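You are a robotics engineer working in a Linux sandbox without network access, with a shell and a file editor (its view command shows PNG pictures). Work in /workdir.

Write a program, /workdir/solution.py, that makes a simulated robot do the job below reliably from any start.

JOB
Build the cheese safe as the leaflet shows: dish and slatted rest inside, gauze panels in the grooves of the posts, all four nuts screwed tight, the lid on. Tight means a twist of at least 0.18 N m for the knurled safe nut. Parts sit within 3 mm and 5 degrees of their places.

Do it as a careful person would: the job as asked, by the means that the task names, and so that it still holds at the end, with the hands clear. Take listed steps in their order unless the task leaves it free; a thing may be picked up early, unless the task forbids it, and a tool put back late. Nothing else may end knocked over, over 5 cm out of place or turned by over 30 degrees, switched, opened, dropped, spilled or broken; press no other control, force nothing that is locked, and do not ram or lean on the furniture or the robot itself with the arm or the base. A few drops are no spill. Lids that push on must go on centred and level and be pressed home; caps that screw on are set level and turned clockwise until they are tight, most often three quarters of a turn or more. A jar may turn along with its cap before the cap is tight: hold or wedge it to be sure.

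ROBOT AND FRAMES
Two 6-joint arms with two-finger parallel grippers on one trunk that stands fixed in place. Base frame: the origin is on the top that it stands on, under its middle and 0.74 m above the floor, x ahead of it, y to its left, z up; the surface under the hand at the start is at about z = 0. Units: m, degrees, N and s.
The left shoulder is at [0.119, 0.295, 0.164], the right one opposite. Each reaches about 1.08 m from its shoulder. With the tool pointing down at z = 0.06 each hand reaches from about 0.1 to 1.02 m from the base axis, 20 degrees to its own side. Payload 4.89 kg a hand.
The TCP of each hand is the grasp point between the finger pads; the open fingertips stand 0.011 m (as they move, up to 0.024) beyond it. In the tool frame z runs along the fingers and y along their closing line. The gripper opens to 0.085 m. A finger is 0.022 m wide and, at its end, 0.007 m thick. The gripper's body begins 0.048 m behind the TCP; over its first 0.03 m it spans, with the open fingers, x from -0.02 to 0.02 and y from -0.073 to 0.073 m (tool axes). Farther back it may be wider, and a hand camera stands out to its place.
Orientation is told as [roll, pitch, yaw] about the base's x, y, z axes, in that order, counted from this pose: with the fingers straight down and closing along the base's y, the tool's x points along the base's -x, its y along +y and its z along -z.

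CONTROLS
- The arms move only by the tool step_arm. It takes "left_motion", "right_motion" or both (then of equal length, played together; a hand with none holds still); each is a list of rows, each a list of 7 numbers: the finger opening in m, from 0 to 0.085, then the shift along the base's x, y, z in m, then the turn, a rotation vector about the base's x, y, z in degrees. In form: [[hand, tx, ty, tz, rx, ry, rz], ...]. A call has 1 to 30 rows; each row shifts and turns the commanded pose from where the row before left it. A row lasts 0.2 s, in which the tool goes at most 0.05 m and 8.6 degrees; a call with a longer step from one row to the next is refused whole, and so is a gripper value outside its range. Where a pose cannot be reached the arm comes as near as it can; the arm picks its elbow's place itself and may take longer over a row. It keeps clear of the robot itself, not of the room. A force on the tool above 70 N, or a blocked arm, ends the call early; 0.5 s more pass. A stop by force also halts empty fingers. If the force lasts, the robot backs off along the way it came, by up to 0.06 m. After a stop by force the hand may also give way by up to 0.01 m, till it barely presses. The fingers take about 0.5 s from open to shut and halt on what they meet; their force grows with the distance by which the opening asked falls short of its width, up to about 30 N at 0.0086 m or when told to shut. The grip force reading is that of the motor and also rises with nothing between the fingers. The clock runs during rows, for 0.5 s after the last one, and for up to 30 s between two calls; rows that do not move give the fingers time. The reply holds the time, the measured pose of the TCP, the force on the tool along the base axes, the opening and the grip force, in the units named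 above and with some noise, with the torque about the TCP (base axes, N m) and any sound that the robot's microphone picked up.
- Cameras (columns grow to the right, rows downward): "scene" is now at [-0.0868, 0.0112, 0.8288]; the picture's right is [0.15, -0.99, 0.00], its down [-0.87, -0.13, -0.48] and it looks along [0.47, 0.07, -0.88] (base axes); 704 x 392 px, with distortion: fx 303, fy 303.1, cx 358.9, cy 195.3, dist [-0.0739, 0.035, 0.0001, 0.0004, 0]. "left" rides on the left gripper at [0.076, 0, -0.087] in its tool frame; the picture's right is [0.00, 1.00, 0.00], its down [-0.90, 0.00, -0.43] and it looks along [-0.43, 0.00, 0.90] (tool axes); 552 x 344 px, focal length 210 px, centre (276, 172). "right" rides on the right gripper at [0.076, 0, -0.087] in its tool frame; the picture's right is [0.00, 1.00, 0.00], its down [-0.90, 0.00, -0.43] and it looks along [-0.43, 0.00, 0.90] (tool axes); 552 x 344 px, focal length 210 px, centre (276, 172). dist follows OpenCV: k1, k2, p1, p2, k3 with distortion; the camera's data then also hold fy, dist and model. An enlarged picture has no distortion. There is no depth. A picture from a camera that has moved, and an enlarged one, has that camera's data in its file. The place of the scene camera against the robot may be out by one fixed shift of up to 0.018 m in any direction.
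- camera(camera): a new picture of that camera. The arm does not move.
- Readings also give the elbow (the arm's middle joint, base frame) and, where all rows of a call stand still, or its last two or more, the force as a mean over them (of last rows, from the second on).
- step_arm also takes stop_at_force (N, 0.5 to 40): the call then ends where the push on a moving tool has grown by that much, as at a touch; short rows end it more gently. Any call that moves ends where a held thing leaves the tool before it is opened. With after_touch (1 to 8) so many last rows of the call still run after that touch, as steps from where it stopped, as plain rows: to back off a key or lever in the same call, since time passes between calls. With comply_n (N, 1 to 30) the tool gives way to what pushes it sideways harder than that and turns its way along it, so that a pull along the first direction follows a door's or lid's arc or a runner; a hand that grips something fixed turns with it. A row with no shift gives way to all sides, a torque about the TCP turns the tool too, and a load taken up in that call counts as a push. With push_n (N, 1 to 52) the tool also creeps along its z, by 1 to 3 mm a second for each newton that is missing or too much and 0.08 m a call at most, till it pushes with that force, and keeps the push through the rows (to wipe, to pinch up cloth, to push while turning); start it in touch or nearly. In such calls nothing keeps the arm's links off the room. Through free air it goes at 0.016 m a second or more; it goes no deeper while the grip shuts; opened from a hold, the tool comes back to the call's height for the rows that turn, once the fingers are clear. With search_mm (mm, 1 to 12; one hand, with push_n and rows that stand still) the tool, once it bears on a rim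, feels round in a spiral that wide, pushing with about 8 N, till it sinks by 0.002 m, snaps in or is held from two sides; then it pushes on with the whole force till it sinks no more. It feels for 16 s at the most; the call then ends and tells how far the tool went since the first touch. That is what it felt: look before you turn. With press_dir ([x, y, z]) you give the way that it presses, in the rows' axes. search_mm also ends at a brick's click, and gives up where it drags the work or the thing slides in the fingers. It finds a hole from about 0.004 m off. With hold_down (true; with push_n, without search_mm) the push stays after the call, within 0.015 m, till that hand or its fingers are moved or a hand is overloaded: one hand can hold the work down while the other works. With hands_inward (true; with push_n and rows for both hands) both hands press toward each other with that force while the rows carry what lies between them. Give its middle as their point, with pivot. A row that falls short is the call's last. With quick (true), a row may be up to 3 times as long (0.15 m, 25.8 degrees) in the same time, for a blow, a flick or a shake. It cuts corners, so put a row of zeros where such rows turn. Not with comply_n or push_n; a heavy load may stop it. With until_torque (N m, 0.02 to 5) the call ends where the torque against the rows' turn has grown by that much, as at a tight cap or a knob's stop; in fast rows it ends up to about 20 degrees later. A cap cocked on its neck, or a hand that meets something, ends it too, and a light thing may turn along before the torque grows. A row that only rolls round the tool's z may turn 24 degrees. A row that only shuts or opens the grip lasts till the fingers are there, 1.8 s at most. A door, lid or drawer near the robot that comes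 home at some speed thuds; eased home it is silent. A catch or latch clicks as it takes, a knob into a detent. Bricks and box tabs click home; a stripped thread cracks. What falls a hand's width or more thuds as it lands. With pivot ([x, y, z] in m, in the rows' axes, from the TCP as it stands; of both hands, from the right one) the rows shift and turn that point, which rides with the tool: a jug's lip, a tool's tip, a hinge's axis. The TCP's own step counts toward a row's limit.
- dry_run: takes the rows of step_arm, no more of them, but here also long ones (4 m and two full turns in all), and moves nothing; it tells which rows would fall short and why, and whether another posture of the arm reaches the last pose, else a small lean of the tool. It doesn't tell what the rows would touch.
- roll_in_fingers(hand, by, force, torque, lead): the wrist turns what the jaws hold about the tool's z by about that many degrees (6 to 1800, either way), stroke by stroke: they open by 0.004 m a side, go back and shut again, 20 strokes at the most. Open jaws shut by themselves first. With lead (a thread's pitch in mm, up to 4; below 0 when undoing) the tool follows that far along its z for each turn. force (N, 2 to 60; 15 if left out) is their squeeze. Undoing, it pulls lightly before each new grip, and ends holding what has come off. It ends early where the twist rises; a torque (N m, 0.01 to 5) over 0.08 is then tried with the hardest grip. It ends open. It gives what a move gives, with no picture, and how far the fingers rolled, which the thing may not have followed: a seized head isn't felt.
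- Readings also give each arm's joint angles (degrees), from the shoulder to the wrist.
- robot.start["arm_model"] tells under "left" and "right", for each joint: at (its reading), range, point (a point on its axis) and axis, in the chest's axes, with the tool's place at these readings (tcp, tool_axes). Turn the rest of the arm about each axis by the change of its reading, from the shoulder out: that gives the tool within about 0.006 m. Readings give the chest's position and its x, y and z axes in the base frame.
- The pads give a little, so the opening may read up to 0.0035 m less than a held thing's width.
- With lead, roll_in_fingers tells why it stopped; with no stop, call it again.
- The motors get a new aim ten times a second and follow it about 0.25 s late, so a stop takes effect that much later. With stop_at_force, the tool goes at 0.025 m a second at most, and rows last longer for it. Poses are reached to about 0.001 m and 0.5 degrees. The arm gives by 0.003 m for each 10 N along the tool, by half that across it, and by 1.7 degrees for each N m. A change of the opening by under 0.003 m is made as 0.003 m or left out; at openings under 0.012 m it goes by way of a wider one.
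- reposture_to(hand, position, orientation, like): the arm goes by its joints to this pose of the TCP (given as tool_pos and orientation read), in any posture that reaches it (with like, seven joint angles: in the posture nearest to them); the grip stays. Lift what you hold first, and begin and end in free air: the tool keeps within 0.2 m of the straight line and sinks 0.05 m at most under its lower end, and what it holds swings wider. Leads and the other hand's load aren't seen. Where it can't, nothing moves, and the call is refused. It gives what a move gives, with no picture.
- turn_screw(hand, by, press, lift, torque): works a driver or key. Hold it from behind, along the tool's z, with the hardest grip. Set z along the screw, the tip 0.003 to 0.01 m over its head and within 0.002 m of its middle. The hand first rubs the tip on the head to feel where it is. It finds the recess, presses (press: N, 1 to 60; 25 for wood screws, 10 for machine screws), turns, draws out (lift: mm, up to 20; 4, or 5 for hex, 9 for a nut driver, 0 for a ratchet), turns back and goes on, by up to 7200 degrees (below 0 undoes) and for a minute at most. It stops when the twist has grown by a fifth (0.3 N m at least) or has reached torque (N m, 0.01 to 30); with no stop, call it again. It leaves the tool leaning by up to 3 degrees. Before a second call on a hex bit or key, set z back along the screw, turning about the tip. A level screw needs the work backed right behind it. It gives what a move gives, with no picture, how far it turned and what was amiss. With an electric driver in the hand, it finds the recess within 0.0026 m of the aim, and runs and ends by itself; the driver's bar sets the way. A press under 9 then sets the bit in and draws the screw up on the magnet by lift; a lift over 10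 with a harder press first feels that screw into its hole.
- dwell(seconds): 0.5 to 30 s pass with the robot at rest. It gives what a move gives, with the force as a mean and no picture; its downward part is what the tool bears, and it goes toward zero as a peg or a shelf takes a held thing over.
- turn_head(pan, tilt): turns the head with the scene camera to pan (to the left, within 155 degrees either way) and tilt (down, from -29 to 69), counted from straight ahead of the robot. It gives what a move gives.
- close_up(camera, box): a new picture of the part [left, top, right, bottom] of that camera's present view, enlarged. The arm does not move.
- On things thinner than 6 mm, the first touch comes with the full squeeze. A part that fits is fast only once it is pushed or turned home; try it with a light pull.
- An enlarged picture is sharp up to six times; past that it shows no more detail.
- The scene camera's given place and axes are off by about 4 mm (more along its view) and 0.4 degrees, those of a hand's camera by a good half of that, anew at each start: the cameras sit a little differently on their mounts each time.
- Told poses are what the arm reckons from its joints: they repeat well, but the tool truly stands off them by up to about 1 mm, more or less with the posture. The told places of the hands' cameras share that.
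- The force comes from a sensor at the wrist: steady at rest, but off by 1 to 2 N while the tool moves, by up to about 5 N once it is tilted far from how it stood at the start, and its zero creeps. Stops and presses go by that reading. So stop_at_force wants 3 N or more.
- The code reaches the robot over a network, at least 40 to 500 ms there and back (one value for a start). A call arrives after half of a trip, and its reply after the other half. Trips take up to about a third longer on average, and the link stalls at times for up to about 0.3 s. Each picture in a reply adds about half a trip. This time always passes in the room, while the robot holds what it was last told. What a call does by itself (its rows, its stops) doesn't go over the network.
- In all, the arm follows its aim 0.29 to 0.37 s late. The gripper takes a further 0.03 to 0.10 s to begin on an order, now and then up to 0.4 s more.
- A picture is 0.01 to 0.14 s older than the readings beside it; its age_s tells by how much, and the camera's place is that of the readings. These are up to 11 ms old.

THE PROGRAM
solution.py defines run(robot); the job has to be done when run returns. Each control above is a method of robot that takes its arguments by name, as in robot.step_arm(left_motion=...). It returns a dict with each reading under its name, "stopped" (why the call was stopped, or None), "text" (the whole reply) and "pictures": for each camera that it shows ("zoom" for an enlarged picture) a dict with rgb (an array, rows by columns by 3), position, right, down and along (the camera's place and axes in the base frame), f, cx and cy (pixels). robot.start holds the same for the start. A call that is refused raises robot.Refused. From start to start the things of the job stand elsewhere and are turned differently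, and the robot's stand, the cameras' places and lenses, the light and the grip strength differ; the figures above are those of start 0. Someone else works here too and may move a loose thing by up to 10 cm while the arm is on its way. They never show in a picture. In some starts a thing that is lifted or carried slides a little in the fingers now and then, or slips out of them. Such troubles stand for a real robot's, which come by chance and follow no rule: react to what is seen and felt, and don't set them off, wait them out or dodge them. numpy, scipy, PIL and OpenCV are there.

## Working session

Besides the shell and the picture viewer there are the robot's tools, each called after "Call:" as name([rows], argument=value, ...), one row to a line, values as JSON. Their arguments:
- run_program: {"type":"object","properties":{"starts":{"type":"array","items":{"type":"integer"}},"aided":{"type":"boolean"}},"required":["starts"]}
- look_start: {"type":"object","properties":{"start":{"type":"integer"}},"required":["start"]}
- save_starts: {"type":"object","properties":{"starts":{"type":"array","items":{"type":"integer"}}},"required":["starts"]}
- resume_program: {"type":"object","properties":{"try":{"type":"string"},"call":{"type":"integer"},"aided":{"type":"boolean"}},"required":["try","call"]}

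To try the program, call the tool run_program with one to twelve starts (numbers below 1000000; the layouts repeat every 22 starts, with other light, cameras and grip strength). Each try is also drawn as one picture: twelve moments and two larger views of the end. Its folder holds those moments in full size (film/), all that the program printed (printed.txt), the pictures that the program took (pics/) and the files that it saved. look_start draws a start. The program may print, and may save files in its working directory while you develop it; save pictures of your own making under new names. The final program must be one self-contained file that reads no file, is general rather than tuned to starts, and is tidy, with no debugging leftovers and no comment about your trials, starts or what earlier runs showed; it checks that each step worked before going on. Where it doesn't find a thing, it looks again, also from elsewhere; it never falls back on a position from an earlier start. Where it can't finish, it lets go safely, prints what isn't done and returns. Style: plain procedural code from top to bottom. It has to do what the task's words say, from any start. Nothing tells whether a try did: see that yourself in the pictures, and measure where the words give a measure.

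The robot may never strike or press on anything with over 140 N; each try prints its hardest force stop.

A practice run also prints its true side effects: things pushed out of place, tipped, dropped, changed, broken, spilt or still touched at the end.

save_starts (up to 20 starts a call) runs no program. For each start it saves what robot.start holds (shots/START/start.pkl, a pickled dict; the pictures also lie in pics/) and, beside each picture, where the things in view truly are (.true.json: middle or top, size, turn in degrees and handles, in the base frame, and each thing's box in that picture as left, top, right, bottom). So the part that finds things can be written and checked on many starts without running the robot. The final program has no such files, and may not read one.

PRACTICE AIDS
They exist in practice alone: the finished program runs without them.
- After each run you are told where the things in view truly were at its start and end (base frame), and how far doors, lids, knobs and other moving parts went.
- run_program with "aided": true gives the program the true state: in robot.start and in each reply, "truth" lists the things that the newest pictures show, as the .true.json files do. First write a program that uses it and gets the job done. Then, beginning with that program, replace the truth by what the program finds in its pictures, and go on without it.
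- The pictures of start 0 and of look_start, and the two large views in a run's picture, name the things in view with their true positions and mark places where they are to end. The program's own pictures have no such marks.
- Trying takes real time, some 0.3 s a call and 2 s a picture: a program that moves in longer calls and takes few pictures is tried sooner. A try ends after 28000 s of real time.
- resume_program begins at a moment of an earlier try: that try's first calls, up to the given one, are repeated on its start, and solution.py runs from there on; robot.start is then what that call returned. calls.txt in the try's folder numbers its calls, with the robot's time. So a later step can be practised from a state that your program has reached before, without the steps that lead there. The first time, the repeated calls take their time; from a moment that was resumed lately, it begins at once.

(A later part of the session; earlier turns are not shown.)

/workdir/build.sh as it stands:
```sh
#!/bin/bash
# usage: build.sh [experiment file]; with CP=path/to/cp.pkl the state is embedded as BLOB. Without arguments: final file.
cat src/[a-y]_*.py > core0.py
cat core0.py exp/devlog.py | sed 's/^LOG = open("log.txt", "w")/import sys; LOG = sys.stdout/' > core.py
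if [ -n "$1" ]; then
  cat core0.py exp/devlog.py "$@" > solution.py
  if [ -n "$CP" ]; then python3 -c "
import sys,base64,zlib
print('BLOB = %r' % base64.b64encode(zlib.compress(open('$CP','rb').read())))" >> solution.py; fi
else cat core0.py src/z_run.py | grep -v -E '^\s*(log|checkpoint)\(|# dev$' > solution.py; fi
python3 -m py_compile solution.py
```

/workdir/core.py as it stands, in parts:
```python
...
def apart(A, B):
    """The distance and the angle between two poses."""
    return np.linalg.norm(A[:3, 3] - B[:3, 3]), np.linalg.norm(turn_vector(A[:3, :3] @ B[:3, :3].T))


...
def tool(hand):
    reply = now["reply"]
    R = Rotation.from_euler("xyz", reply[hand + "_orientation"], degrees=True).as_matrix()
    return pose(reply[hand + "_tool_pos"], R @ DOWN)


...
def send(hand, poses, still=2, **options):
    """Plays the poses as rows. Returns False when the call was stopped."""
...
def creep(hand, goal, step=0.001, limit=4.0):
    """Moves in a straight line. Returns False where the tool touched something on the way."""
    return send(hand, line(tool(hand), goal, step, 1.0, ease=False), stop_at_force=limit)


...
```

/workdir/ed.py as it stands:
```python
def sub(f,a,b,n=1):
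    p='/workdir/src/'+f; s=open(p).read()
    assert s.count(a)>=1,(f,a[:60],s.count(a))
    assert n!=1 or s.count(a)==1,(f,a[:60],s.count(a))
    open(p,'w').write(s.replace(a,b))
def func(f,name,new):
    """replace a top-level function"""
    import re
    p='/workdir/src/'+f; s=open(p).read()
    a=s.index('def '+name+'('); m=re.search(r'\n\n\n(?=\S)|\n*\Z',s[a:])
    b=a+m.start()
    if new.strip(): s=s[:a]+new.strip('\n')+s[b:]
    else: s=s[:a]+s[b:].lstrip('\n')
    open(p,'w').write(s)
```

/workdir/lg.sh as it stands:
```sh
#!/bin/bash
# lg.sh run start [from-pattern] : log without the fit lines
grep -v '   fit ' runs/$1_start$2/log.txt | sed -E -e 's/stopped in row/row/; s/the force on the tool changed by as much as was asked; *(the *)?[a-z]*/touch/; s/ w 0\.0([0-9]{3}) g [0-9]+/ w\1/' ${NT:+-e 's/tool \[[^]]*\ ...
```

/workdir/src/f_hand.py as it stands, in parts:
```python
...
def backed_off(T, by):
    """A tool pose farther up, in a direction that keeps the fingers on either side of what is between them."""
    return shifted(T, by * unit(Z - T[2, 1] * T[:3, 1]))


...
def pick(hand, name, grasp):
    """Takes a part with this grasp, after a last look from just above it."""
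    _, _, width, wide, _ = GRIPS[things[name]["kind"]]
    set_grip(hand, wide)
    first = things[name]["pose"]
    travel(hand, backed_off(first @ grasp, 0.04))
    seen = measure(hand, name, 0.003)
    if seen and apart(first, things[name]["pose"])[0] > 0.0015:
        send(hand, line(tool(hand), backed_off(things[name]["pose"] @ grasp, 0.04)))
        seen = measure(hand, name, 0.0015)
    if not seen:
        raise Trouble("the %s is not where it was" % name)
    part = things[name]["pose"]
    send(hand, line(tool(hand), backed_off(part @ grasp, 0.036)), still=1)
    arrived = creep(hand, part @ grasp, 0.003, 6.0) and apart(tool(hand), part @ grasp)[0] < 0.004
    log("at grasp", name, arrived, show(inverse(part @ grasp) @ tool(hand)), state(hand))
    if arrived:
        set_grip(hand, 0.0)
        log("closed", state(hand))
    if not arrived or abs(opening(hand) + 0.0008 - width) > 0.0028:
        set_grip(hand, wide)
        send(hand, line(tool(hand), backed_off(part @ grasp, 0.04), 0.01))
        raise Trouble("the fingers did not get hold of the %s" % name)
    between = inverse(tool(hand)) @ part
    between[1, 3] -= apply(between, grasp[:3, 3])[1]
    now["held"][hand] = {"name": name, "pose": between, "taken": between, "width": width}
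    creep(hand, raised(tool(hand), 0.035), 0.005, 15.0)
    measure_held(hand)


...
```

```bash
cd /workdir; W=190 ./lg.sh 020 147 | grep -v CHECKP | head -40; grep "fit nut" runs/020_start147/log.txt | cut -c1-120
```

```text
 643.3 plan frame cost 1.23 [0.0 62.5 23.5 | 0.0 0.0 180.0]
 655.0 at grasp frame True [-0.0 -0.1 0.4 | 0.2 -0.1 -0.0] tool [373.2 -385.1 41.4 | -0.1 0.0 -90.0] F [0.5, 0.1, 0.9] T [0.01, 0.08, 0.0] w437
 656.7 closed tool [373.0 -385.0 41.5 | -0.1 -0.1 -89.9] F [-0.4, 1.0, 3.1] T [0.03, 0.27, -0.04] w347
 659.4 held frame [0.3 -0.2 -0.0 | 0.3 0.1 -0.1] 0.83 wide [0.4 -0.2 -0.3 | 0.4 -0.0 -0.1] 0.80 
 666.3 held frame [-0.9 0.1 -0.0 | 0.1 -0.1 0.1] 0.81 wide [-1.2 0.2 0.1 | 0.1 -0.0 0.0] 0.80 
 668.0 held frame [-0.8 0.2 -0.0 | -0.0 -0.1 0.2] 0.79 wide [-1.1 0.3 -0.2 | 0.1 -0.0 0.0] 0.80 
 668.0 lined up [0.1 -0.9 41.9 | -0.2 0.2 0.0] safe [410.6 -52.0 0.7 | 0.1 -0.2 89.8]
 673.8 entry 28 radius 0.0018 True [-0.4 1.0 20.5 | 0.4 -0.1 0.0] tool [474.4 -53.1 175.7 | -0.5 -0.1 90.1] F [0.1, 0.2, -0.6] T [-0.01, -0.1, 0.01] w347
 677.9 STOP row 8 (right hand): touch [474.4 -53.5 154.8 | 0.1 0.0 90.1] F [0.0, 0.0, -1.7] T [0.0, -0.09, 0.0] w347
 677.9 entry 4 radius 0.0018 False [0.1 0.8 0.3 | -0.2 -0.2 0.0] tool [474.4 -53.5 154.8 | 0.1 0.0 90.1] F [0.0, 0.0, -1.7] T [0.0, -0.09, 0.0] w347
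 679.1 STOP row 3 (right hand): touch [474.6 -53.4 154.9 | 0.1 0.0 90.1] F [0.4, -0.2, -1.3] T [0.04, -0.05, 0.0] w347
 679.1 seated True [-0.0 1.0 0.4 | -0.2 -0.2 0.0] tool [474.6 -53.4 154.9 | 0.1 0.0 90.1] F [0.4, -0.2, -1.3] T [0.04, -0.05, 0.0] w347
 682.3 placed frame [0.2 0.9 -0.4 | 0.2 -0.2 0.2] 0.62
 683.9 brass 0 [156.3 -381.0 0.0 | 0.0 0.0 0.0]
 683.9 brass 1 [271.9 -498.1 0.0 | 0.0 0.0 0.0]
 683.9 brass 2 [318.7 -506.1 0.0 | 0.0 0.0 0.0]
 683.9 brass 3 [389.4 -236.4 0.0 | 0.0 0.0 0.0]
 689.9 plan brass 3 cost 1.22 [0.0 0.0 29.3 | 0.0 0.0 40.0]
 702.2 STOP row 14 (right hand): touch [389.4 -233.9 30.9 | -0.1 -0.6 40.3] F [0.3, 0.6, 1.4] T [-0.05, 0.08, 0.01] w384
 702.2 at grasp brass 3 False [-0.3 0.8 -1.8 | 0.1 0.1 -0.3] tool [389.4 -233.9 30.9 | -0.1 -0.6 40.3] F [0.3, 0.6, 1.4] T [-0.05, 0.08, 0.01] w384
 705.2 Traceback (most recent call last):
<run_path>.Trouble: the fingers did not get hold of the brass 3
 689.9    fit nut [390.0 -235.3 2.8 | -1.3 -0.5 0.0] share 0.62 0.67 0.57 114 colour 0.89 zoom 3.2
 696.0    fit nut [390.0 -235.0 0.1 | -0.4 -0.5 0.0] share 0.66 0.75 0.57 147 colour 0.27 zoom 3.5
 697.4    fit nut [390.0 -234.4 -0.2 | 0.5 -0.5 0.0] share 0.69 0.78 0.62 147 colour 0.27 zoom 4.0
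```

```bash
cd /workdir && python3 - <<'E'
from ed import *
sub('f_hand.py','''    arrived = creep(hand, part @ grasp, 0.003, 6.0) and apart(tool(hand), part @ grasp)[0] < 0.004
''','''    if not creep(hand, part @ grasp, 0.003, 5.0):
        send(hand, [backed_off(tool(hand), 0.0012)])
    arrived = apart(tool(hand), part @ grasp)[0] < 0.0045
''')
E
CP=runs/019_start147/cp_392.pkl ./build.sh exp/n1.py
```

```text
(no output)
```

Call:
resume_program(try="019_start147", call=392)

```text
start 147: the program ran to its end; ended at 906 s after 65 calls; force stops 0; side effects: none; picture: runs/021_start147/film.png
truly, at the start (base frame, m): cheese safe base middle [0.216, -0.039, 0.08], turned 122.0 degrees; grooved safe post middle [0.275, 0.384, 0.066], turned 90.0 degrees; grooved safe post middle [0.275, 0.318, 0.066], turned 90.0 degrees; grooved safe post middle [0.275, 0.252, 0.066], turned 90.0 degrees; long gauze panel middle [0.425, 0.285, 0.063], turned -90.0 degrees; long gauze panel middle [0.49, 0.285, 0.063], turned -90.0 degrees; short gauze panel middle [0.355, 0.354, 0.063], turned -90.0 degrees; short gauze panel middle [0.355, 0.216, 0.063], turned -90.0 degrees; little vinegar dish middle [0.563, 0.163, 0.018], turned 159.0 degrees; slatted cheese rest middle [0.627, 0.386, 0.026], turned -31.0 degrees; safe top frame middle [0.436, -0.385, 0.024], turned -90.0 degrees; cheese safe lid middle [0.292, -0.333, 0.03], turned -90.0 degrees; knurled safe nut middle [0.16, -0.379, 0.009], turned 120.0 degrees; knurled safe nut middle [0.275, -0.491, 0.017], turned 19.0 degrees; knurled safe nut middle [0.39, -0.236, 0.009], turned 86.0 degrees; knurled safe nut middle [0.321, -0.499, 0.017], turned -90.0 degrees
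truly, at the end (base frame, m): cheese safe base middle [0.412, -0.053, 0.08], turned 90.0 degrees; grooved safe post middle [0.35, 0.042, 0.073], turned -90.0 degrees; grooved safe post middle [0.474, 0.042, 0.073], turned 180.0 degrees; grooved safe post middle [0.473, -0.149, 0.073], turned 90.0 degrees; grooved safe post middle [0.35, -0.148, 0.073], turned 0.0 degrees; long gauze panel middle [0.473, -0.053, 0.076], turned -90.0 degrees; long gauze panel middle [0.35, -0.053, 0.076], turned -90.0 degrees; short gauze panel middle [0.411, -0.149, 0.076], turned 180.0 degrees; short gauze panel middle [0.413, 0.042, 0.076], turned 0.0 degrees; little vinegar dish middle [0.411, -0.053, 0.025], turned 109.0 degrees; slatted cheese rest middle [0.411, -0.053, 0.037], turned -90.0 degrees; safe top frame middle [0.412, -0.053, 0.137], turned 90.0 degrees; cheese safe lid middle [0.292, -0.333, 0.03], turned -90.0 degrees; knurled safe nut middle [0.16, -0.379, 0.009], turned 120.0 degrees; knurled safe nut middle [0.275, -0.491, 0.017], turned 19.0 degrees; knurled safe nut middle [0.474, 0.042, 0.151], turned 54.0 degrees
```

```bash
cd /workdir; W=330 ./lg.sh 021 147 "plan brass" | head -60
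```

```text
 697.2 plan brass 3 cost 1.27 [0.0 0.0 29.3 | 0.0 0.0 40.0]
 709.4 STOP row 14 (right hand): touch [390.2 -234.7 31.1 | 0.1 -0.3 40.3] F [-0.1, 0.9, 1.0] T [-0.08, -0.03, -0.01] w375
 710.6 at grasp brass 3 True [-0.3 0.1 -2.8 | -0.1 0.1 -0.3] tool [390.3 -234.6 31.9 | 0.1 -0.3 40.3] F [-0.1, 0.5, 0.2] T [-0.05, -0.01, 0.0] w375
 711.7 closed tool [390.2 -234.6 32.0 | 0.1 -0.3 40.3] F [-0.7, 0.9, 0.7] T [-0.09, -0.03, 0.01] w267
 714.1 held brass 3 [-0.1 0.8 0.0 | -0.1 -0.0 0.0] 0.69 wide [-0.0 0.7 0.3 | -0.1 -0.9 0.0] 0.67 
 718.3 held brass 3 [0.2 0.9 0.0 | -0.1 -0.0 0.0] 0.73 wide [0.2 0.9 0.4 | -0.1 -1.1 -0.0] 0.72 
 720.1 held brass 3 [0.2 0.7 0.0 | -0.1 -0.0 0.0] 0.68 wide [0.3 0.7 0.5 | -0.1 -1.2 0.0] 0.69 
 720.1 lined up [-0.8 0.0 28.7 | -0.1 -0.0 -0.1] safe [409.9 -52.5 0.4 | 0.3 -0.2 89.8]
 721.6 CHECKPOINT nut lined up call 443 wall 209 cpu 5
 727.1 STOP row 25 (right hand): touch [473.9 41.8 181.1 | 0.2 0.2 30.0] F [0.6, 0.3, 0.9] T [-0.04, 0.07, -0.01] w267
 727.1 False [0.0 0.6 5.4 | -0.1 -0.2 -0.1] tool [473.9 41.8 181.1 | 0.2 0.2 30.0] F [0.6, 0.3, 0.9] T [-0.04, 0.07, -0.01] w267
 730.3    >> None {'clock': 730.3, "right joints allow a turn about the tool's z of": [130.0, -220.0]} tool [474.0 41.0 180.9 | 0.2 0.2 -9.9] F [-0.1, 0.2, 3.1] T [-0.06, 0.06, 0.04] w267
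 730.3 [0.7 0.3 5.2 | 0.2 -0.2 -40.0]
 733.0    >> None {'clock': 733.0, "right joints allow a turn about the tool's z of": [90.0, -260.0]} tool [473.7 40.5 180.8 | 0.2 0.2 -50.0] F [-1.9, -2.7, 3.9] T [-0.03, 0.07, 0.03] w267
 733.0 [1.1 -0.1 5.1 | 0.4 -0.1 -80.1]
 735.7    >> None {'clock': 735.7, "right joints allow a turn about the tool's z of": [50.0, -300.0]} tool [473.4 40.4 180.8 | 0.0 -0.1 -89.9] F [-1.7, -2.2, 1.6] T [-0.08, 0.03, 0.03] w267
 735.7 [1.3 -0.7 5.1 | 0.5 -0.2 -120.0]
 738.4    >> None {'clock': 738.4, "right joints allow a turn about the tool's z of": [10.0, -340.0]} tool [473.1 40.7 180.7 | 0.0 -0.1 -129.8] F [-3.7, -1.2, 4.0] T [-0.01, 0.14, 0.04] w267
 738.4 [1.1 -1.0 5.0 | 0.4 0.0 -159.9]
 796.7    >> None {'clock': 796.7, 'fingers rolled': 720.0, 'strokes': 6} tool [473.9 42.2 177.6 | -0.7 -0.7 49.9] F [0.2, 0.6, 0.4] T [-0.07, 0.06, 0.0] w412
 796.7 .4]
left_elbow: [-0.0039, 0.4031, 0.5839]
right_tool_pos: [0.4739, 0.0422, 0.1776]
right_orientation: [-0.7, -0.7, 49.9]
right_force: [0.2, 0.6, 0.4]
right_mean force: [0.32, 0.45, 0.57]
right_torque: [-0.07, 0.06, 0.0]
right_grip_width: 0.0412
right_grasp_force: 0.1
right_joint angles: [35.9, 19.2, 0.0, 92.9, 112.9, 90.6, -14.0]
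right_elbow: [0.1689, -0.333, 0.565]
chest position: [0.0, 0.0, 0.1641]
chest axes: [[1.0, 0.0, 0.0], [0.0, 1.0, 0.0], [0.0, 0.0, 1.0]]
fingers rolled: 720.0
strokes: 6
 846.9    >> None {'clock': 846.9, 'fingers rolled': 720.0, 'strokes': 6} tool [473.5 41.8 175.1 | -1.0 -0.8 49.9] F [0.6, 0.4, 0.4] T [-0.03, 0.13, -0.01] w409
 846.9 ]
left_elbow: [-0.0039, 0.4031, 0.5839]
right_tool_pos: [0.4735, 0.0418, 0.1751]
right_orientation: [-1.0, -0.8, 49.9]
right_force: [0.6, 0.4, 0.4]
right_mean force: [0.5, 0.34, 0.23]
right_torque: [-0.03, 0.13, -0.01]
right_grip_width: 0.0409
right_grasp_force: 0.0
right_joint angles: [36.0, 19.2, 0.0, 93.3, 113.5, 90.8, -13.9]
right_elbow: [0.1688, -0.3322, 0.565]
chest position: [0.0, 0.0, 0.1641]
chest axes: [[1.0, 0.0, 0.0], [0.0, 1.0, 0.0], [0.0, 0.0, 1.0]]
fingers rolled: 720.0
strokes: 6
 894.4    >> the twist at the wrist rose to the torque asked for {'clock': 894.4, 'fingers rolled': 599.0, 'strokes': 6} tool [474.0 42.1 173.3 | -0.8 -1.7 30.7] F [0.3, 0.7, 0.6] T [-0.09, 0.08, -0.02] w403
 894.4 .474, 0.0421, 0.1733]
right_orientation: [-0.8, -1.7, 30.7]
right_force: [0.3, 0.7, 0.6]
right_mean force: [0.31, 0.65, 0.67]
right_torque: [-0.09, 0.08, -0.02]
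right_grip_width: 0.0403
right_grasp_force: 0.1
right_joint angles: [36.1, 19.1, 0.0, 93.9, 114.5, 91.0, 5.4]
```

```bash
cd /workdir && ls && wc -l src/*.py exp/*.py && cat build.sh
```

```text
__pycache__
build.sh
core.py
core0.py
dev.py
ed.py
exp
lg.sh
lib0.py
mont.py
pics
runs
shots
solution.py
src
src_018
start0
t1.py
t2.py
t3.py
t4.py
t5.py
t6.py
t7.py
t8.py
t9.py
t_col.py
tab.py
v
why.py
   96 src/a_head.py
  167 src/b_shapes.py
  288 src/c_arm.py
  347 src/d_see.py
  198 src/e_find.py
  290 src/f_hand.py
  158 src/g_steps.py
   34 exp/devlog.py
   21 exp/fine.py
   30 exp/n1.py
   25 exp/p1.py
   13 exp/s1.py
   20 exp/survey0.py
   21 exp/survey1.py
 1708 total
#!/bin/bash
# usage: build.sh [experiment file]; with CP=path/to/cp.pkl the state is embedded as BLOB. Without arguments: final file.
cat src/[a-y]_*.py > core0.py
cat core0.py exp/devlog.py | sed 's/^LOG = open("log.txt", "w")/import sys; LOG = sys.stdout/' > core.py
if [ -n "$1" ]; then
  cat core0.py exp/devlog.py "$@" > solution.py
  if [ -n "$CP" ]; then python3 -c "
import sys,base64,zlib
print('BLOB = %r' % base64.b64encode(zlib.compress(open('$CP','rb').read())))" >> solution.py; fi
else cat core0.py src/z_run.py | grep -v -E '^\s*(log|checkpoint)\(|# dev$' > solution.py; fi
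python3 -m py_compile solution.py
```

```bash
cd /workdir && cat src/a_head.py src/b_shapes.py src/c_arm.py
```

```text
"""Builds the cheese safe: dish, rest, posts, panels, top frame, nuts and lid, in the leaflet's order.

Every part is found and measured with the hand cameras by fitting its known edges to the pictures.
Poses are 4 x 4 matrices in the base frame; lengths are in metres and angles in degrees.
"""
import heapq
import itertools

import cv2
import numpy as np
from scipy.spatial.transform import Rotation

HANDS = ("left", "right")
OTHER = {"left": "right", "right": "left"}
SIDE = {"left": 1.0, "right": -1.0}
X, Y, Z = np.eye(3)
DOWN = np.diag([-1.0, 1.0, -1.0])
OPEN = 0.085

# The state of the job: the robot, its last readings, and the things as they were last seen.
now = {}
things = {}


class Trouble(Exception):
    """A step could not be done."""


# ---------------------------------------------------------------- poses

def unit(v):
    v = np.asarray(v, float)
    return v / np.maximum(np.linalg.norm(v, axis=-1, keepdims=True), 1e-12)


def turn(vector):
    return Rotation.from_rotvec(np.asarray(vector, float), degrees=True).as_matrix()


def turn_vector(R):
    return Rotation.from_matrix(R).as_rotvec(degrees=True)


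def pose(position=(0, 0, 0), R=None, yaw=0.0):
    T = np.eye(4)
    T[:3, :3] = turn(yaw * Z) if R is None else R
    T[:3, 3] = position
    return T


def inverse(T):
    return pose(-T[:3, :3].T @ T[:3, 3], T[:3, :3].T)


def apply(T, points):
    return np.asarray(points, float) @ T[:3, :3].T + T[:3, 3]


def shifted(T, by):
    return pose(T[:3, 3] + by, T[:3, :3])


def raised(T, by):
    return shifted(T, by * Z)


def wrap(angle, period=360.0):
    return (angle + period / 2) % period - period / 2


def yaw_of(T):
    return np.degrees(np.arctan2(T[1, 0], T[0, 0]))


def tilt_of(T):
    return np.degrees(np.arccos(np.clip(T[2, 2], -1, 1)))


def swing(a, b):
    """The shortest turn that takes the direction a to b."""
    axis = np.cross(a, b)
    if np.linalg.norm(axis) < 1e-9:
        axis = np.cross(a, Y if abs(a[1]) < 0.9 else X)
    return turn(unit(axis) * np.degrees(np.arctan2(np.linalg.norm(np.cross(a, b)), np.dot(a, b))))


def pointing(yaw, lean=0.0):
    """Tool axes for fingers down; a positive lean moves the wrist away from the camera's side."""
    return turn(yaw * Z) @ turn(lean * Y) @ DOWN


def apart(A, B):
    """The distance and the angle between two poses."""
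    return np.linalg.norm(A[:3, 3] - B[:3, 3]), np.linalg.norm(turn_vector(A[:3, :3] @ B[:3, :3].T))


# ---------------------------------------------------------------- the parts of the kit
# A part's origin is the middle of its underside. Its solids are boxes and upright cylinders; its
# edges are what the cameras fit: straight lines, level rings, and the outlines of round barrels.

BASE_TOP, SEAT, ROD_TOP = 0.020, 0.015, 0.159
CORNERS = [(0.095, 0.062), (-0.095, 0.062), (-0.095, -0.062), (0.095, -0.062)]
POST_H, PANEL_H, FRAME_H, NUT_H, DISH_H, REST_H = 0.116, 0.109, 0.012, 0.017, 0.019, 0.044
LID_PLUG, TRAY_TOP = 0.009, 0.008
PANELS = ("long", "short")


def box(x, y, hx, hy, z0, z1):
    return [x, y, (z0 + z1) / 2, hx, hy, (z1 - z0) / 2, 0]


def cylinder(x, y, radius, z0, z1):
    return [x, y, (z0 + z1) / 2, radius, radius, (z1 - z0) / 2, 1]


def outline(points):
    return [(points[i - 1], points[i]) for i in range(len(points))]


def rectangle(x, y, hx, hy, z):
    return outline([(x + a * hx, y + b * hy, z) for a, b in ((1, 1), (-1, 1), (-1, -1), (1, -1))])


def box_edges(x, y, hx, hy, z0, z1):
    uprights = [((x + a * hx, y + b * hy, z0), (x + a * hx, y + b * hy, z1)) for a in (-1, 1) for b in (-1, 1)]
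    return rectangle(x, y, hx, hy, z0) + rectangle(x, y, hx, hy, z1) + uprights


def skin(solids, count=160):
    """Points scattered over the faces of these solids."""
    chance = np.random.default_rng(0)
    solids = np.array(solids, float)
    areas = solids[:, [4, 3, 3]] * solids[:, [5, 5, 4]] * (1, 1, 3)
    which, axis = np.divmod(chance.choice(areas.size, count, p=areas.ravel() / areas.sum()), 3)
    local = chance.uniform(-0.8, 0.8, (count, 3))
    local[np.arange(count), axis] = chance.choice((-1, 1), count)
    is_round = solids[which, 6] > 0
    local[is_round, :2] = unit(local[is_round, :2]) * np.where(axis[is_round] == 2, 0.65, 1.0)[:, None]
    return solids[which, :3] + local * solids[which, 3:6]


def shape(solids, lines=(), rings=(), barrels=(), spacing=0.003, colour=None, painted=None):
    points, tangents = [np.zeros((0, 3))], [np.zeros((0, 3))]
    for a, b in lines:
        a, b = np.array(a), np.array(b)
        length = np.linalg.norm(b - a)
        count = int(np.clip(length / spacing, 3, 24))
        margin = min(0.0015 / length, 0.3)
        points.append(a + np.linspace(margin, 1 - margin, count)[:, None] * (b - a))
        tangents.append(np.tile(unit(b - a), (count, 1)))
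    for x, y, radius, z in rings:
        a = np.linspace(0, 2 * np.pi, int(np.clip(2 * np.pi * radius / spacing, 16, 48)), endpoint=False)
        points.append(np.c_[x + radius * np.cos(a), y + radius * np.sin(a), 0 * a + z])
        tangents.append(np.c_[-np.sin(a), np.cos(a), 0 * a])
    return {"solids": np.array(solids, float), "points": np.vstack(points), "tangents": np.vstack(tangents),
            "barrels": list(barrels), "colour": colour, "faces": skin(painted or solids)}


def merged(parts):
    """One shape of several parts that stand square to each other; the first of them gives its colour."""
    solids, points, tangents, barrels, faces = [], [], [], [], []
    for kind, T in parts:
        model = SHAPES[kind]
        sizes = model["solids"][:, [4, 3, 5, 6] if abs(T[0, 1]) > 0.7 else [3, 4, 5, 6]]
        solids.append(np.c_[apply(T, model["solids"][:, :3]), sizes])
        points.append(apply(T, model["points"]))
        tangents.append(model["tangents"] @ T[:3, :3].T)
        barrels += [(x + T[0, 3], y + T[1, 3], r, z0 + T[2, 3], z1 + T[2, 3]) for x, y, r, z0, z1 in model["barrels"]]
        if model["colour"] == SHAPES[parts[0][0]]["colour"]:
            faces.append(apply(T, model["faces"]))
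    return {"solids": np.vstack(solids), "points": np.vstack(points), "tangents": np.vstack(tangents),
            "barrels": barrels, "colour": SHAPES[parts[0][0]]["colour"], "faces": np.vstack(faces)}


def base_shape():
    lines = rectangle(0, 0, 0.1148, 0.0818, BASE_TOP - 0.0003)
    for x, y in CORNERS:
        lines += rectangle(x, y, 0.0126, 0.0126, BASE_TOP)
    for x in (-0.068, 0.068):
        lines += rectangle(x, 0, 0.0055, 0.0446, BASE_TOP)
    rods = [cylinder(x, y, 0.003, SEAT, ROD_TOP) for x, y in CORNERS]
    plate = [box(0, 0, 0.115, 0.082, 0, BASE_TOP)]
    return shape(plate + rods, lines, [(0, 0, 0.0216, BASE_TOP)], [(x, y, 0.003, 0.10, 0.153) for x, y in CORNERS],
                 spacing=0.004, colour="wood", painted=plate)


def dish_shape():
    rim = [cylinder(0.0196 * np.cos(a), 0.0196 * np.sin(a), 0.0008, DISH_H - 0.0005, DISH_H) for a in np.arange(24) * np.pi / 12]
    return shape([cylinder(0, 0, 0.021, 0, DISH_H)], rings=[(0, 0, 0.0208, DISH_H), (0, 0, 0.0183, DISH_H), (0, 0, 0.0205, 0.001)],
                 barrels=[(0, 0, 0.021, 0.003, 0.016)], spacing=0.002, colour="white", painted=rim)


def rest_shape():
    solids, lines = [], []
    for y in (0, -0.036, 0.036):
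        solids.append(box(0, y, 0.078, 0.009, 0.036, REST_H))
        lines += box_edges(0, y, 0.0778, 0.0089, 0.0362, REST_H - 0.0002)
    for x in (-0.068, 0.068):
        solids.append(box(x, 0, 0.005, 0.044, 0, 0.036))
        lines += box_edges(x, 0, 0.0049, 0.0438, 0.0002, 0.0358)
    return shape(solids, lines, spacing=0.004, colour="wood")


def post_shape():
    """The grooves face along +x and +y."""
    w, g, d = 0.0118, 0.0035, 0.007
    plan = [(-w, -w), (w, -w), (w, -g), (d, -g), (d, g), (w, g), (w, w), (g, w), (g, d), (-g, d), (-g, w), (-w, w)]
    lines = outline([(x, y, POST_H - 0.0003) for x, y in plan])
    lines += [(a, b) for a, b in outline([(x, y, 0.0003) for x, y in plan]) if w in np.abs(np.add(a, b) / 2)]
    lines += [((x, y, 0.002), (x, y, POST_H - 0.002)) for x, y in plan if w in (abs(x), abs(y))]
    return shape([box(0, 0, 0.012, 0.012, 0, POST_H)], lines, [(0, 0, 0.0036, POST_H)], spacing=0.0015, colour="wood")


def panel_shape(length):
    h, stile, rail = length / 2, 0.016, 0.014
    lines = box_edges(0, 0, h - 0.0002, 0.003, 0.0002, PANEL_H - 0.0002)
    for y in (-0.003, 0.003):
        lines += outline([(h - stile, y, rail), (stile - h, y, rail), (stile - h, y, PANEL_H - rail), (h - stile, y, PANEL_H - rail)])
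    bars = [box(s * (h - stile / 2), 0, stile / 2, 0.003, 0, PANEL_H) for s in (-1, 1)]
    bars += [box(0, 0, h, 0.003, z, z + rail) for z in (0, PANEL_H - rail)]
    return shape([box(0, 0, h, 0.003, 0, PANEL_H)], lines, colour="green", painted=bars)


def frame_shape():
    solids = [box(0, y, 0.113, 0.0175, 0, FRAME_H) for y in (-0.0625, 0.0625)]
    solids += [box(x, 0, 0.019, 0.045, 0, FRAME_H) for x in (-0.094, 0.094)]
    lines = box_edges(0, 0, 0.1128, 0.0798, 0.0002, FRAME_H - 0.0002) + box_edges(0, 0, 0.075, 0.045, 0, FRAME_H)
    return shape(solids, lines, [(x, y, 0.0036, FRAME_H) for x, y in CORNERS], spacing=0.004, colour="wood")


def nut_shape():
    rings = [(0.0124, NUT_H), (0.0131, 0.0158), (0.0131, 0.0052), (0.0097, 0), (0.0043, NUT_H), (0.0043, 0)]
    return shape([cylinder(0, 0, 0.0132, 0.005, NUT_H), cylinder(0, 0, 0.0097, 0, 0.005)], rings=[(0, 0, *ring) for ring in rings],
                 barrels=[(0, 0, 0.0133, 0.006, 0.015), (0, 0, 0.0097, 0.001, 0.004)], spacing=0.0015, colour="brass")


def lid_shape():
    plate, plug = box(0, 0, 0.081, 0.051, LID_PLUG, 0.014), box(0, 0, 0.074, 0.044, 0, LID_PLUG)
    knob = [cylinder(0, 0, 0.013, 0.028, 0.044), cylinder(0, 0, 0.008, 0.014, 0.028)]
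    return shape([plate, plug] + knob, box_edges(0, 0, 0.0808, 0.0508, LID_PLUG + 0.0002, 0.0138), [(0, 0, 0.011, 0.014)],
                 [(0, 0, 0.013, 0.030, 0.040)], spacing=0.004, colour="green", painted=[plate])


SHAPES = {
    "base": base_shape(), "dish": dish_shape(), "rest": rest_shape(), "post": post_shape(), "long": panel_shape(0.175),
    "short": panel_shape(0.109), "frame": frame_shape(), "nut": nut_shape(), "lid": lid_shape(),
    "tray": shape([box(0, 0, 0.14, 0.135, 0, TRAY_TOP)]),
    "leaflet": shape([box(0.025 * k, 0, 0.0125, 0.22, 0, 0.036 * (k + 1)) for k in range(8)]),
    "beyond": shape([box(x + 0.25, y - 0.6, 0.25, 0.6, -0.1, 0.155) for x, y in ((0, 0.25), (0.015, 0.32), (0.04, 0.41), (0.075, 0.6))]),
    "table": shape([box(0.35, 0, 0.6, 1.0, -0.1, 0)]),
    "mast": shape([cylinder(0, 0, 0.075, 0, 0.9)]),
}

# How the panels and posts stand in their rack.
RACK = [("long", pose((x, 0, TRAY_TOP), yaw=90)) for x in (0.045, 0.11)]
RACK += [("short", pose((-0.025, y, TRAY_TOP), yaw=90)) for y in (-0.069, 0.069)]
RACK += [("post", pose((-0.105, y, TRAY_TOP), yaw=90)) for y in (-0.099, -0.033, 0.033, 0.099)]
SHAPES["rack"] = merged(RACK)


def note(name, kind, T):
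    things[name] = {"kind": kind, "pose": T}

# ---------------------------------------------------------------- the arms' shape and clearance

WRIST, OFFSET, UPPER, FORE, SHOULDER_Z = 0.2423, 0.134, 0.425, 0.392, 0.164
ROLL_LIMIT, MARGIN = 171.0, 0.016


def tip_reach(width):
    """How far the fingertips stand beyond the TCP at this opening."""
    return 0.0244 - 0.0572 * (1 - np.sqrt(1 - (width / 0.1144 - 0.087) ** 2))


def posture(hand, T):
    """Where the arm's joints stand for this tool pose, or None when it is out of reach."""
    side, foot = SIDE[hand], now["foot"][hand]
    wrist = T[:3, 3] - WRIST * T[:3, 2]
    span = np.hypot(*(wrist - foot)[:2])
    if span < OFFSET + 0.012:
        return None
    pan = np.arctan2(wrist[1] - foot[1], wrist[0] - foot[0]) + side * np.arcsin(OFFSET / span)
    out, across = np.array([np.cos(pan), np.sin(pan), 0]), np.array([-np.sin(pan), np.cos(pan), 0])
    link = np.cross(T[:3, 2], across)
    if np.linalg.norm(link) < 0.3:
        return None
    link = unit(link)
    heel = wrist - 0.1 * link
    r, h = (heel - foot) @ out, heel[2] - SHOULDER_Z
    reach = np.hypot(r, h)
    if not 0.15 < reach < 0.80:
        return None
    lift = np.arctan2(h, r) + np.arccos((UPPER ** 2 + reach ** 2 - FORE ** 2) / (2 * UPPER * reach))
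    if not -15 < np.degrees(lift) < 170:
        return None
    shoulder = foot + SHOULDER_Z * Z
    return {"pan": np.degrees(pan), "inward": -side * across, "shoulder": shoulder, "wrist": wrist, "heel": heel,
            "elbow": shoulder + UPPER * (np.cos(lift) * out + np.sin(lift) * Z),
            "roll": np.degrees(np.arctan2(-link @ T[:3, 1], -link @ T[:3, 0]))}


def beads(a, b, radius, count):
    """Spheres in a row, each as x, y, z and radius."""
    return np.c_[np.linspace(a, b, count), np.full(count, radius)]


def hand_spheres(width):
    tip, w = tip_reach(width), width / 2
    spheres = [beads((0, 0, -0.24), (0, 0, -0.12), 0.041, 6), beads((0, -0.02, -0.085), (0, 0.02, -0.085), 0.026, 3),
               beads((0, -0.008, -0.066), (0, 0.008, -0.066), 0.02, 2), beads((-0.045, 0, -0.103), (0.08, 0, -0.1), 0.021, 6)]
    for s in (-1, 1):
        for x in (-0.0075, 0, 0.0075):
            spheres.append(beads((x, s * (w + 0.0035), tip - 0.0035), (x, s * (w + 0.0035), tip - 0.009), 0.0037, 2))
        for x in (-0.005, 0.005):
            spheres.append(beads((x, s * (w + 0.0063), tip - 0.012), (x, s * (w + 0.0063), tip - 0.04), 0.0068, 5))
            spheres.append(beads((x, s * (w + 0.018), tip - 0.052), (x, s * (0.054 + 0.1 * w), -0.058 - 0.5 * w), 0.013, 4))
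    return np.vstack(spheres)


def moved(T, spheres):
    return np.c_[apply(T, spheres[:, :3]), spheres[:, 3]]


def arm_spheres(p):
    """The shoulder with the upper arm, and the rest of the arm up to the wrist."""
    s, e, n = p["shoulder"], p["elbow"], p["inward"]
    upper = [beads(s, s + 0.155 * n, 0.062, 7), beads(s + 0.138 * n, e + 0.138 * n, 0.052, 12),
             beads(s - 0.12 * Z, s - 0.04 * Z, 0.072, 3)]
    lower = [beads(e + 0.15 * n, e, 0.062, 4), beads(e, p["heel"] - 0.127 * n, 0.043, 12),
             beads(p["heel"] - 0.15 * n, p["heel"], 0.044, 5), beads(p["heel"], p["wrist"], 0.046, 4)]
    return np.vstack(upper), np.vstack(lower)


def part_spheres(kind):
    """Spheres that fill a part's solids."""
    spheres = []
    for solid in SHAPES[kind]["solids"]:
        radius = min(solid[3:6].min(), 0.012)
        half = solid[3:6] - radius
        axes = [np.linspace(-h, h, int(np.ceil(2 * h / 0.016)) + 1) for h in half]
        grid = np.stack(np.meshgrid(*axes), -1).reshape(-1, 3)
        if solid[6]:
            grid = grid[np.hypot(grid[:, 0], grid[:, 1]) < half[0] + 1e-6]
        spheres.append(np.c_[grid + solid[:3], np.full(len(grid), radius)])
    return np.vstack(spheres)


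def sphere_gap(a, b):
    return (np.linalg.norm(a[:, None, :3] - b[None, :, :3], axis=2) - a[:, 3:] - b[:, 3]).min()


def placed(solids, T):
    """Solids at a pose: their axes, middles, half sizes, and which of them are round."""
    return np.tile(T[:3, :3], (len(solids), 1, 1)), apply(T, solids[:, :3]), solids[:, 3:6], solids[:, 6] > 0


def solids_of(names):
    each = [placed(SHAPES[things[name]["kind"]]["solids"], things[name]["pose"]) for name in names]
    return [np.concatenate(column) for column in zip(placed(np.zeros((0, 7)), np.eye(4)), *each)]


def solid_gap(spheres, solids):
    axes, middle, half, is_round = solids
    if not len(middle):
        return 1.0
    local = np.abs((spheres[None, :, :3] - middle[:, None]) @ axes)
    local[is_round, :, 0] = np.hypot(local[is_round, :, 0], local[is_round, :, 1])
    local[is_round, :, 1] = -1
    out = local - half[:, None]
    return (np.linalg.norm(np.maximum(out, 0), axis=2) + np.minimum(out.max(2), 0) - spheres[:, 3]).min()


def clearance(hand, poses, width=None, ignore=(), load=True):
    """The least gap between the arm, with what it holds, and everything else, over these poses."""
    held = now["held"][hand]
    solids = solids_of([n for n in things if n not in ignore and n not in [h and h["name"] for h in now["held"].values()]])
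    mine = hand_spheres(now["width"][hand] if width is None else width)
    cargo = moved(held["pose"], part_spheres(things[held["name"]]["kind"])) if held and load else np.zeros((0, 4))
    other = OTHER[hand]
    others = moved(tool(other), hand_spheres(OPEN))
    if posture(other, tool(other)):
        others = np.vstack([others, *arm_spheres(posture(other, tool(other)))])
    least = 1.0
    for T in poses:
        p = posture(hand, T)
        if p is None or abs(p["roll"]) > ROLL_LIMIT:
            return -1.0
        upper, lower = arm_spheres(p)
        end = moved(T, np.vstack([mine, cargo]))
        everything = np.vstack([upper[:-3], lower, end])
        least = min(least, solid_gap(everything, solids), sphere_gap(end, upper) - 0.005,
                    sphere_gap(everything, others) - 0.02)
        if least < -0.02:
            break
    return least


# ---------------------------------------------------------------- moving

def take_in(reply):
    if "left_tool_pos" in reply:
        now["reply"] = reply
        for hand, held in now["held"].items():
            if held:
                things[held["name"]]["pose"] = tool(hand) @ held["pose"]
    return reply


def tool(hand):
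    reply = now["reply"]
    R = Rotation.from_euler("xyz", reply[hand + "_orientation"], degrees=True).as_matrix()
    return pose(reply[hand + "_tool_pos"], R @ DOWN)


def opening(hand):
    return now["reply"][hand + "_grip_width"]


def force(hand):
    return np.array(now["reply"][hand + "_force"])


def is_holding(hand):
    held = now["held"][hand]
    return held is not None and abs(opening(hand) + 0.0008 - held["width"]) < 0.0035


def rows_for(hand, poses):
    """The rows that take the tool through these poses, from where it stands."""
    return [[now["grip"][hand], *(B[:3, 3] - A[:3, 3]).tolist(), *turn_vector(B[:3, :3] @ A[:3, :3].T).tolist()]
            for A, B in zip([tool(hand)] + poses, poses)]


def send(hand, poses, still=2, **options):
    """Plays the poses as rows. Returns False when the call was stopped."""
    rows = rows_for(hand, poses) + [[now["grip"][hand], 0, 0, 0, 0, 0, 0]] * still
    for first in range(0, len(rows), 30):
        stopped = take_in(now["robot"].step_arm(**{hand + "_motion": rows[first:first + 30]}, **options))["stopped"]
        if now["held"][hand] and not is_holding(hand):
            name, now["held"][hand] = now["held"][hand]["name"], None
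            log("SLIP", name, state(hand), stopped and stopped[:60], now["reply"].get("sound"))
            raise Trouble("the %s slipped out of the fingers" % name)
        if stopped:
            log("STOP", stopped[:90], state(hand))
            return False
    return True


def paced(curve, step, angle, ease=True):
    """Poses along a curve on 0 to 1, at most this far apart, with a soft start and end."""
    marks = np.linspace(0, 1, 13)
    probes = [curve(t) for t in marks]
    cost = [max(d / step, a / angle, 1e-9) for d, a in (apart(A, B) for A, B in zip(probes, probes[1:]))]
    total = np.r_[0, np.cumsum(cost)]
    count = int(np.ceil(total[-1]))
    weights = [0.5] + [1.0] * (count - 1) + [0.5] if ease and total[-1] > 0.5 else [1.0] * count
    return [curve(t) for t in np.interp(np.cumsum(weights) / sum(weights) * total[-1], total, marks)]


def line(A, B, step=0.04, angle=7.5, ease=True):
    spin = turn_vector(B[:3, :3] @ A[:3, :3].T)
    return paced(lambda t: pose(A[:3, 3] + t * (B[:3, 3] - A[:3, 3]), turn(t * spin) @ A[:3, :3]), step, angle, ease)


def arc(hand, A, B):
    """The way from A to B round the arm's foot, turning the hand the way that its last joint allows."""
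    foot, ends = now["foot"][hand], []
    for T in (A, B):
        p = posture(hand, T)
        if p is None:
            return None
        upright = swing(T[:3, 2], -Z) @ T[:3, :3] @ DOWN
        guess = p["pan"] + p["roll"]
        yaw = guess + wrap(yaw_of(upright) - guess)
        x, y, _ = p["wrist"] - foot
        ends.append(np.r_[np.hypot(x, y), np.arctan2(y, x), T[2, 3], yaw, turn_vector(turn(-yaw * Z) @ T[:3, :3] @ DOWN)])

    def curve(t):
        v = ends[0] + t * (ends[1] - ends[0])
        R = turn(v[3] * Z) @ turn(v[4:]) @ DOWN
        place = foot + v[0] * np.array([np.cos(v[1]), np.sin(v[1]), 0]) + WRIST * R[:, 2]
        return pose((place[0], place[1], v[2]), R)
    return paced(curve, 0.045, 8.2)


def shortfall(hand, way, ends, enough):
    """By how much a way misses its margin; near a cramped end the margin is no wider than the room there."""
    worst, least = 0.0, min([0.009] + [room - 0.002 for _, room in ends])
    halves = [pose((P[:3, 3] + Q[:3, 3]) / 2, turn(turn_vector(Q[:3, :3] @ P[:3, :3].T) / 2) @ P[:3, :3]) for P, Q in zip(way, way[1:])]
    for T in way[::-1] + halves:
        margin = min([MARGIN] + [room - 0.002 + 0.25 * np.hypot(*(T - end)[:2, 3]) for end, room in ends])
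        room = clearance(hand, [T])
        worst = max(worst, margin - room if room > least else 1.0)
        if worst > enough:
            break
    return worst


def route(hand, goal, start=None):
    """The lowest clear way to the goal: up, across and down. None when there is none."""
    start = tool(hand) if start is None else start
    ends = [(T, clearance(hand, [T])) for T in (start, goal)]
    if ends[1][1] < 0:
        return None
    low = min(start[2, 3], goal[2, 3])
    heights = [(start[2, 3], goal[2, 3])] + [(max(z, start[2, 3]), max(z, goal[2, 3])) for z in np.arange(low + 0.04, 0.5, 0.04)]
    best = (MARGIN, None)
    for za, zb in heights:
        A, B = raised(start, za - start[2, 3]), raised(goal, zb - goal[2, 3])
        across = arc(hand, A, B)
        if across is not None:
            way = (line(start, A) if za > start[2, 3] else []) + across + (line(B, goal) if zb > goal[2, 3] else [])
            best = min(best, (shortfall(hand, [start] + way, ends, best[0]), way), key=lambda b: b[0])
            if best[0] <= 0:
                break
    return best[1]


def travel(hand, goal, way=None):
    way = way or route(hand, goal)
    if way is None:
        raise Trouble("the %s arm has no clear way" % hand)
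    arrived = send(hand, way)
    distance, angle = apart(tool(hand), goal)
    if not arrived or distance > 0.006 or angle > 2.5:
        raise Trouble("the %s arm did not arrive" % hand)


def creep(hand, goal, step=0.001, limit=4.0):
    """Moves in a straight line. Returns False where the tool touched something on the way."""
    return send(hand, line(tool(hand), goal, step, 1.0, ease=False), stop_at_force=limit)


def set_grip(hand, width):
    now["grip"][hand] = float(np.clip(width, 0, OPEN))
    send(hand, [], still=1)
    now["width"][hand] = opening(hand)


def begin(robot):
    things.clear()
    SHAPES["safe"] = SHAPES["base"]
    now.clear()
    now.update(robot=robot, reply=robot.start, held=dict.fromkeys(HANDS), grip=dict.fromkeys(HANDS, OPEN),
               width=dict.fromkeys(HANDS, OPEN), mount={hand: np.eye(4) for hand in HANDS}, built={})
    chest = np.array(robot.start["chest position"]) * (1, 1, 0)
    now["foot"] = {hand: chest + robot.start["arm_model"][hand]["point"][0] for hand in HANDS}
    note("mast", "mast", pose(chest - 0.02 * X))
    note("table", "table", np.eye(4))
```

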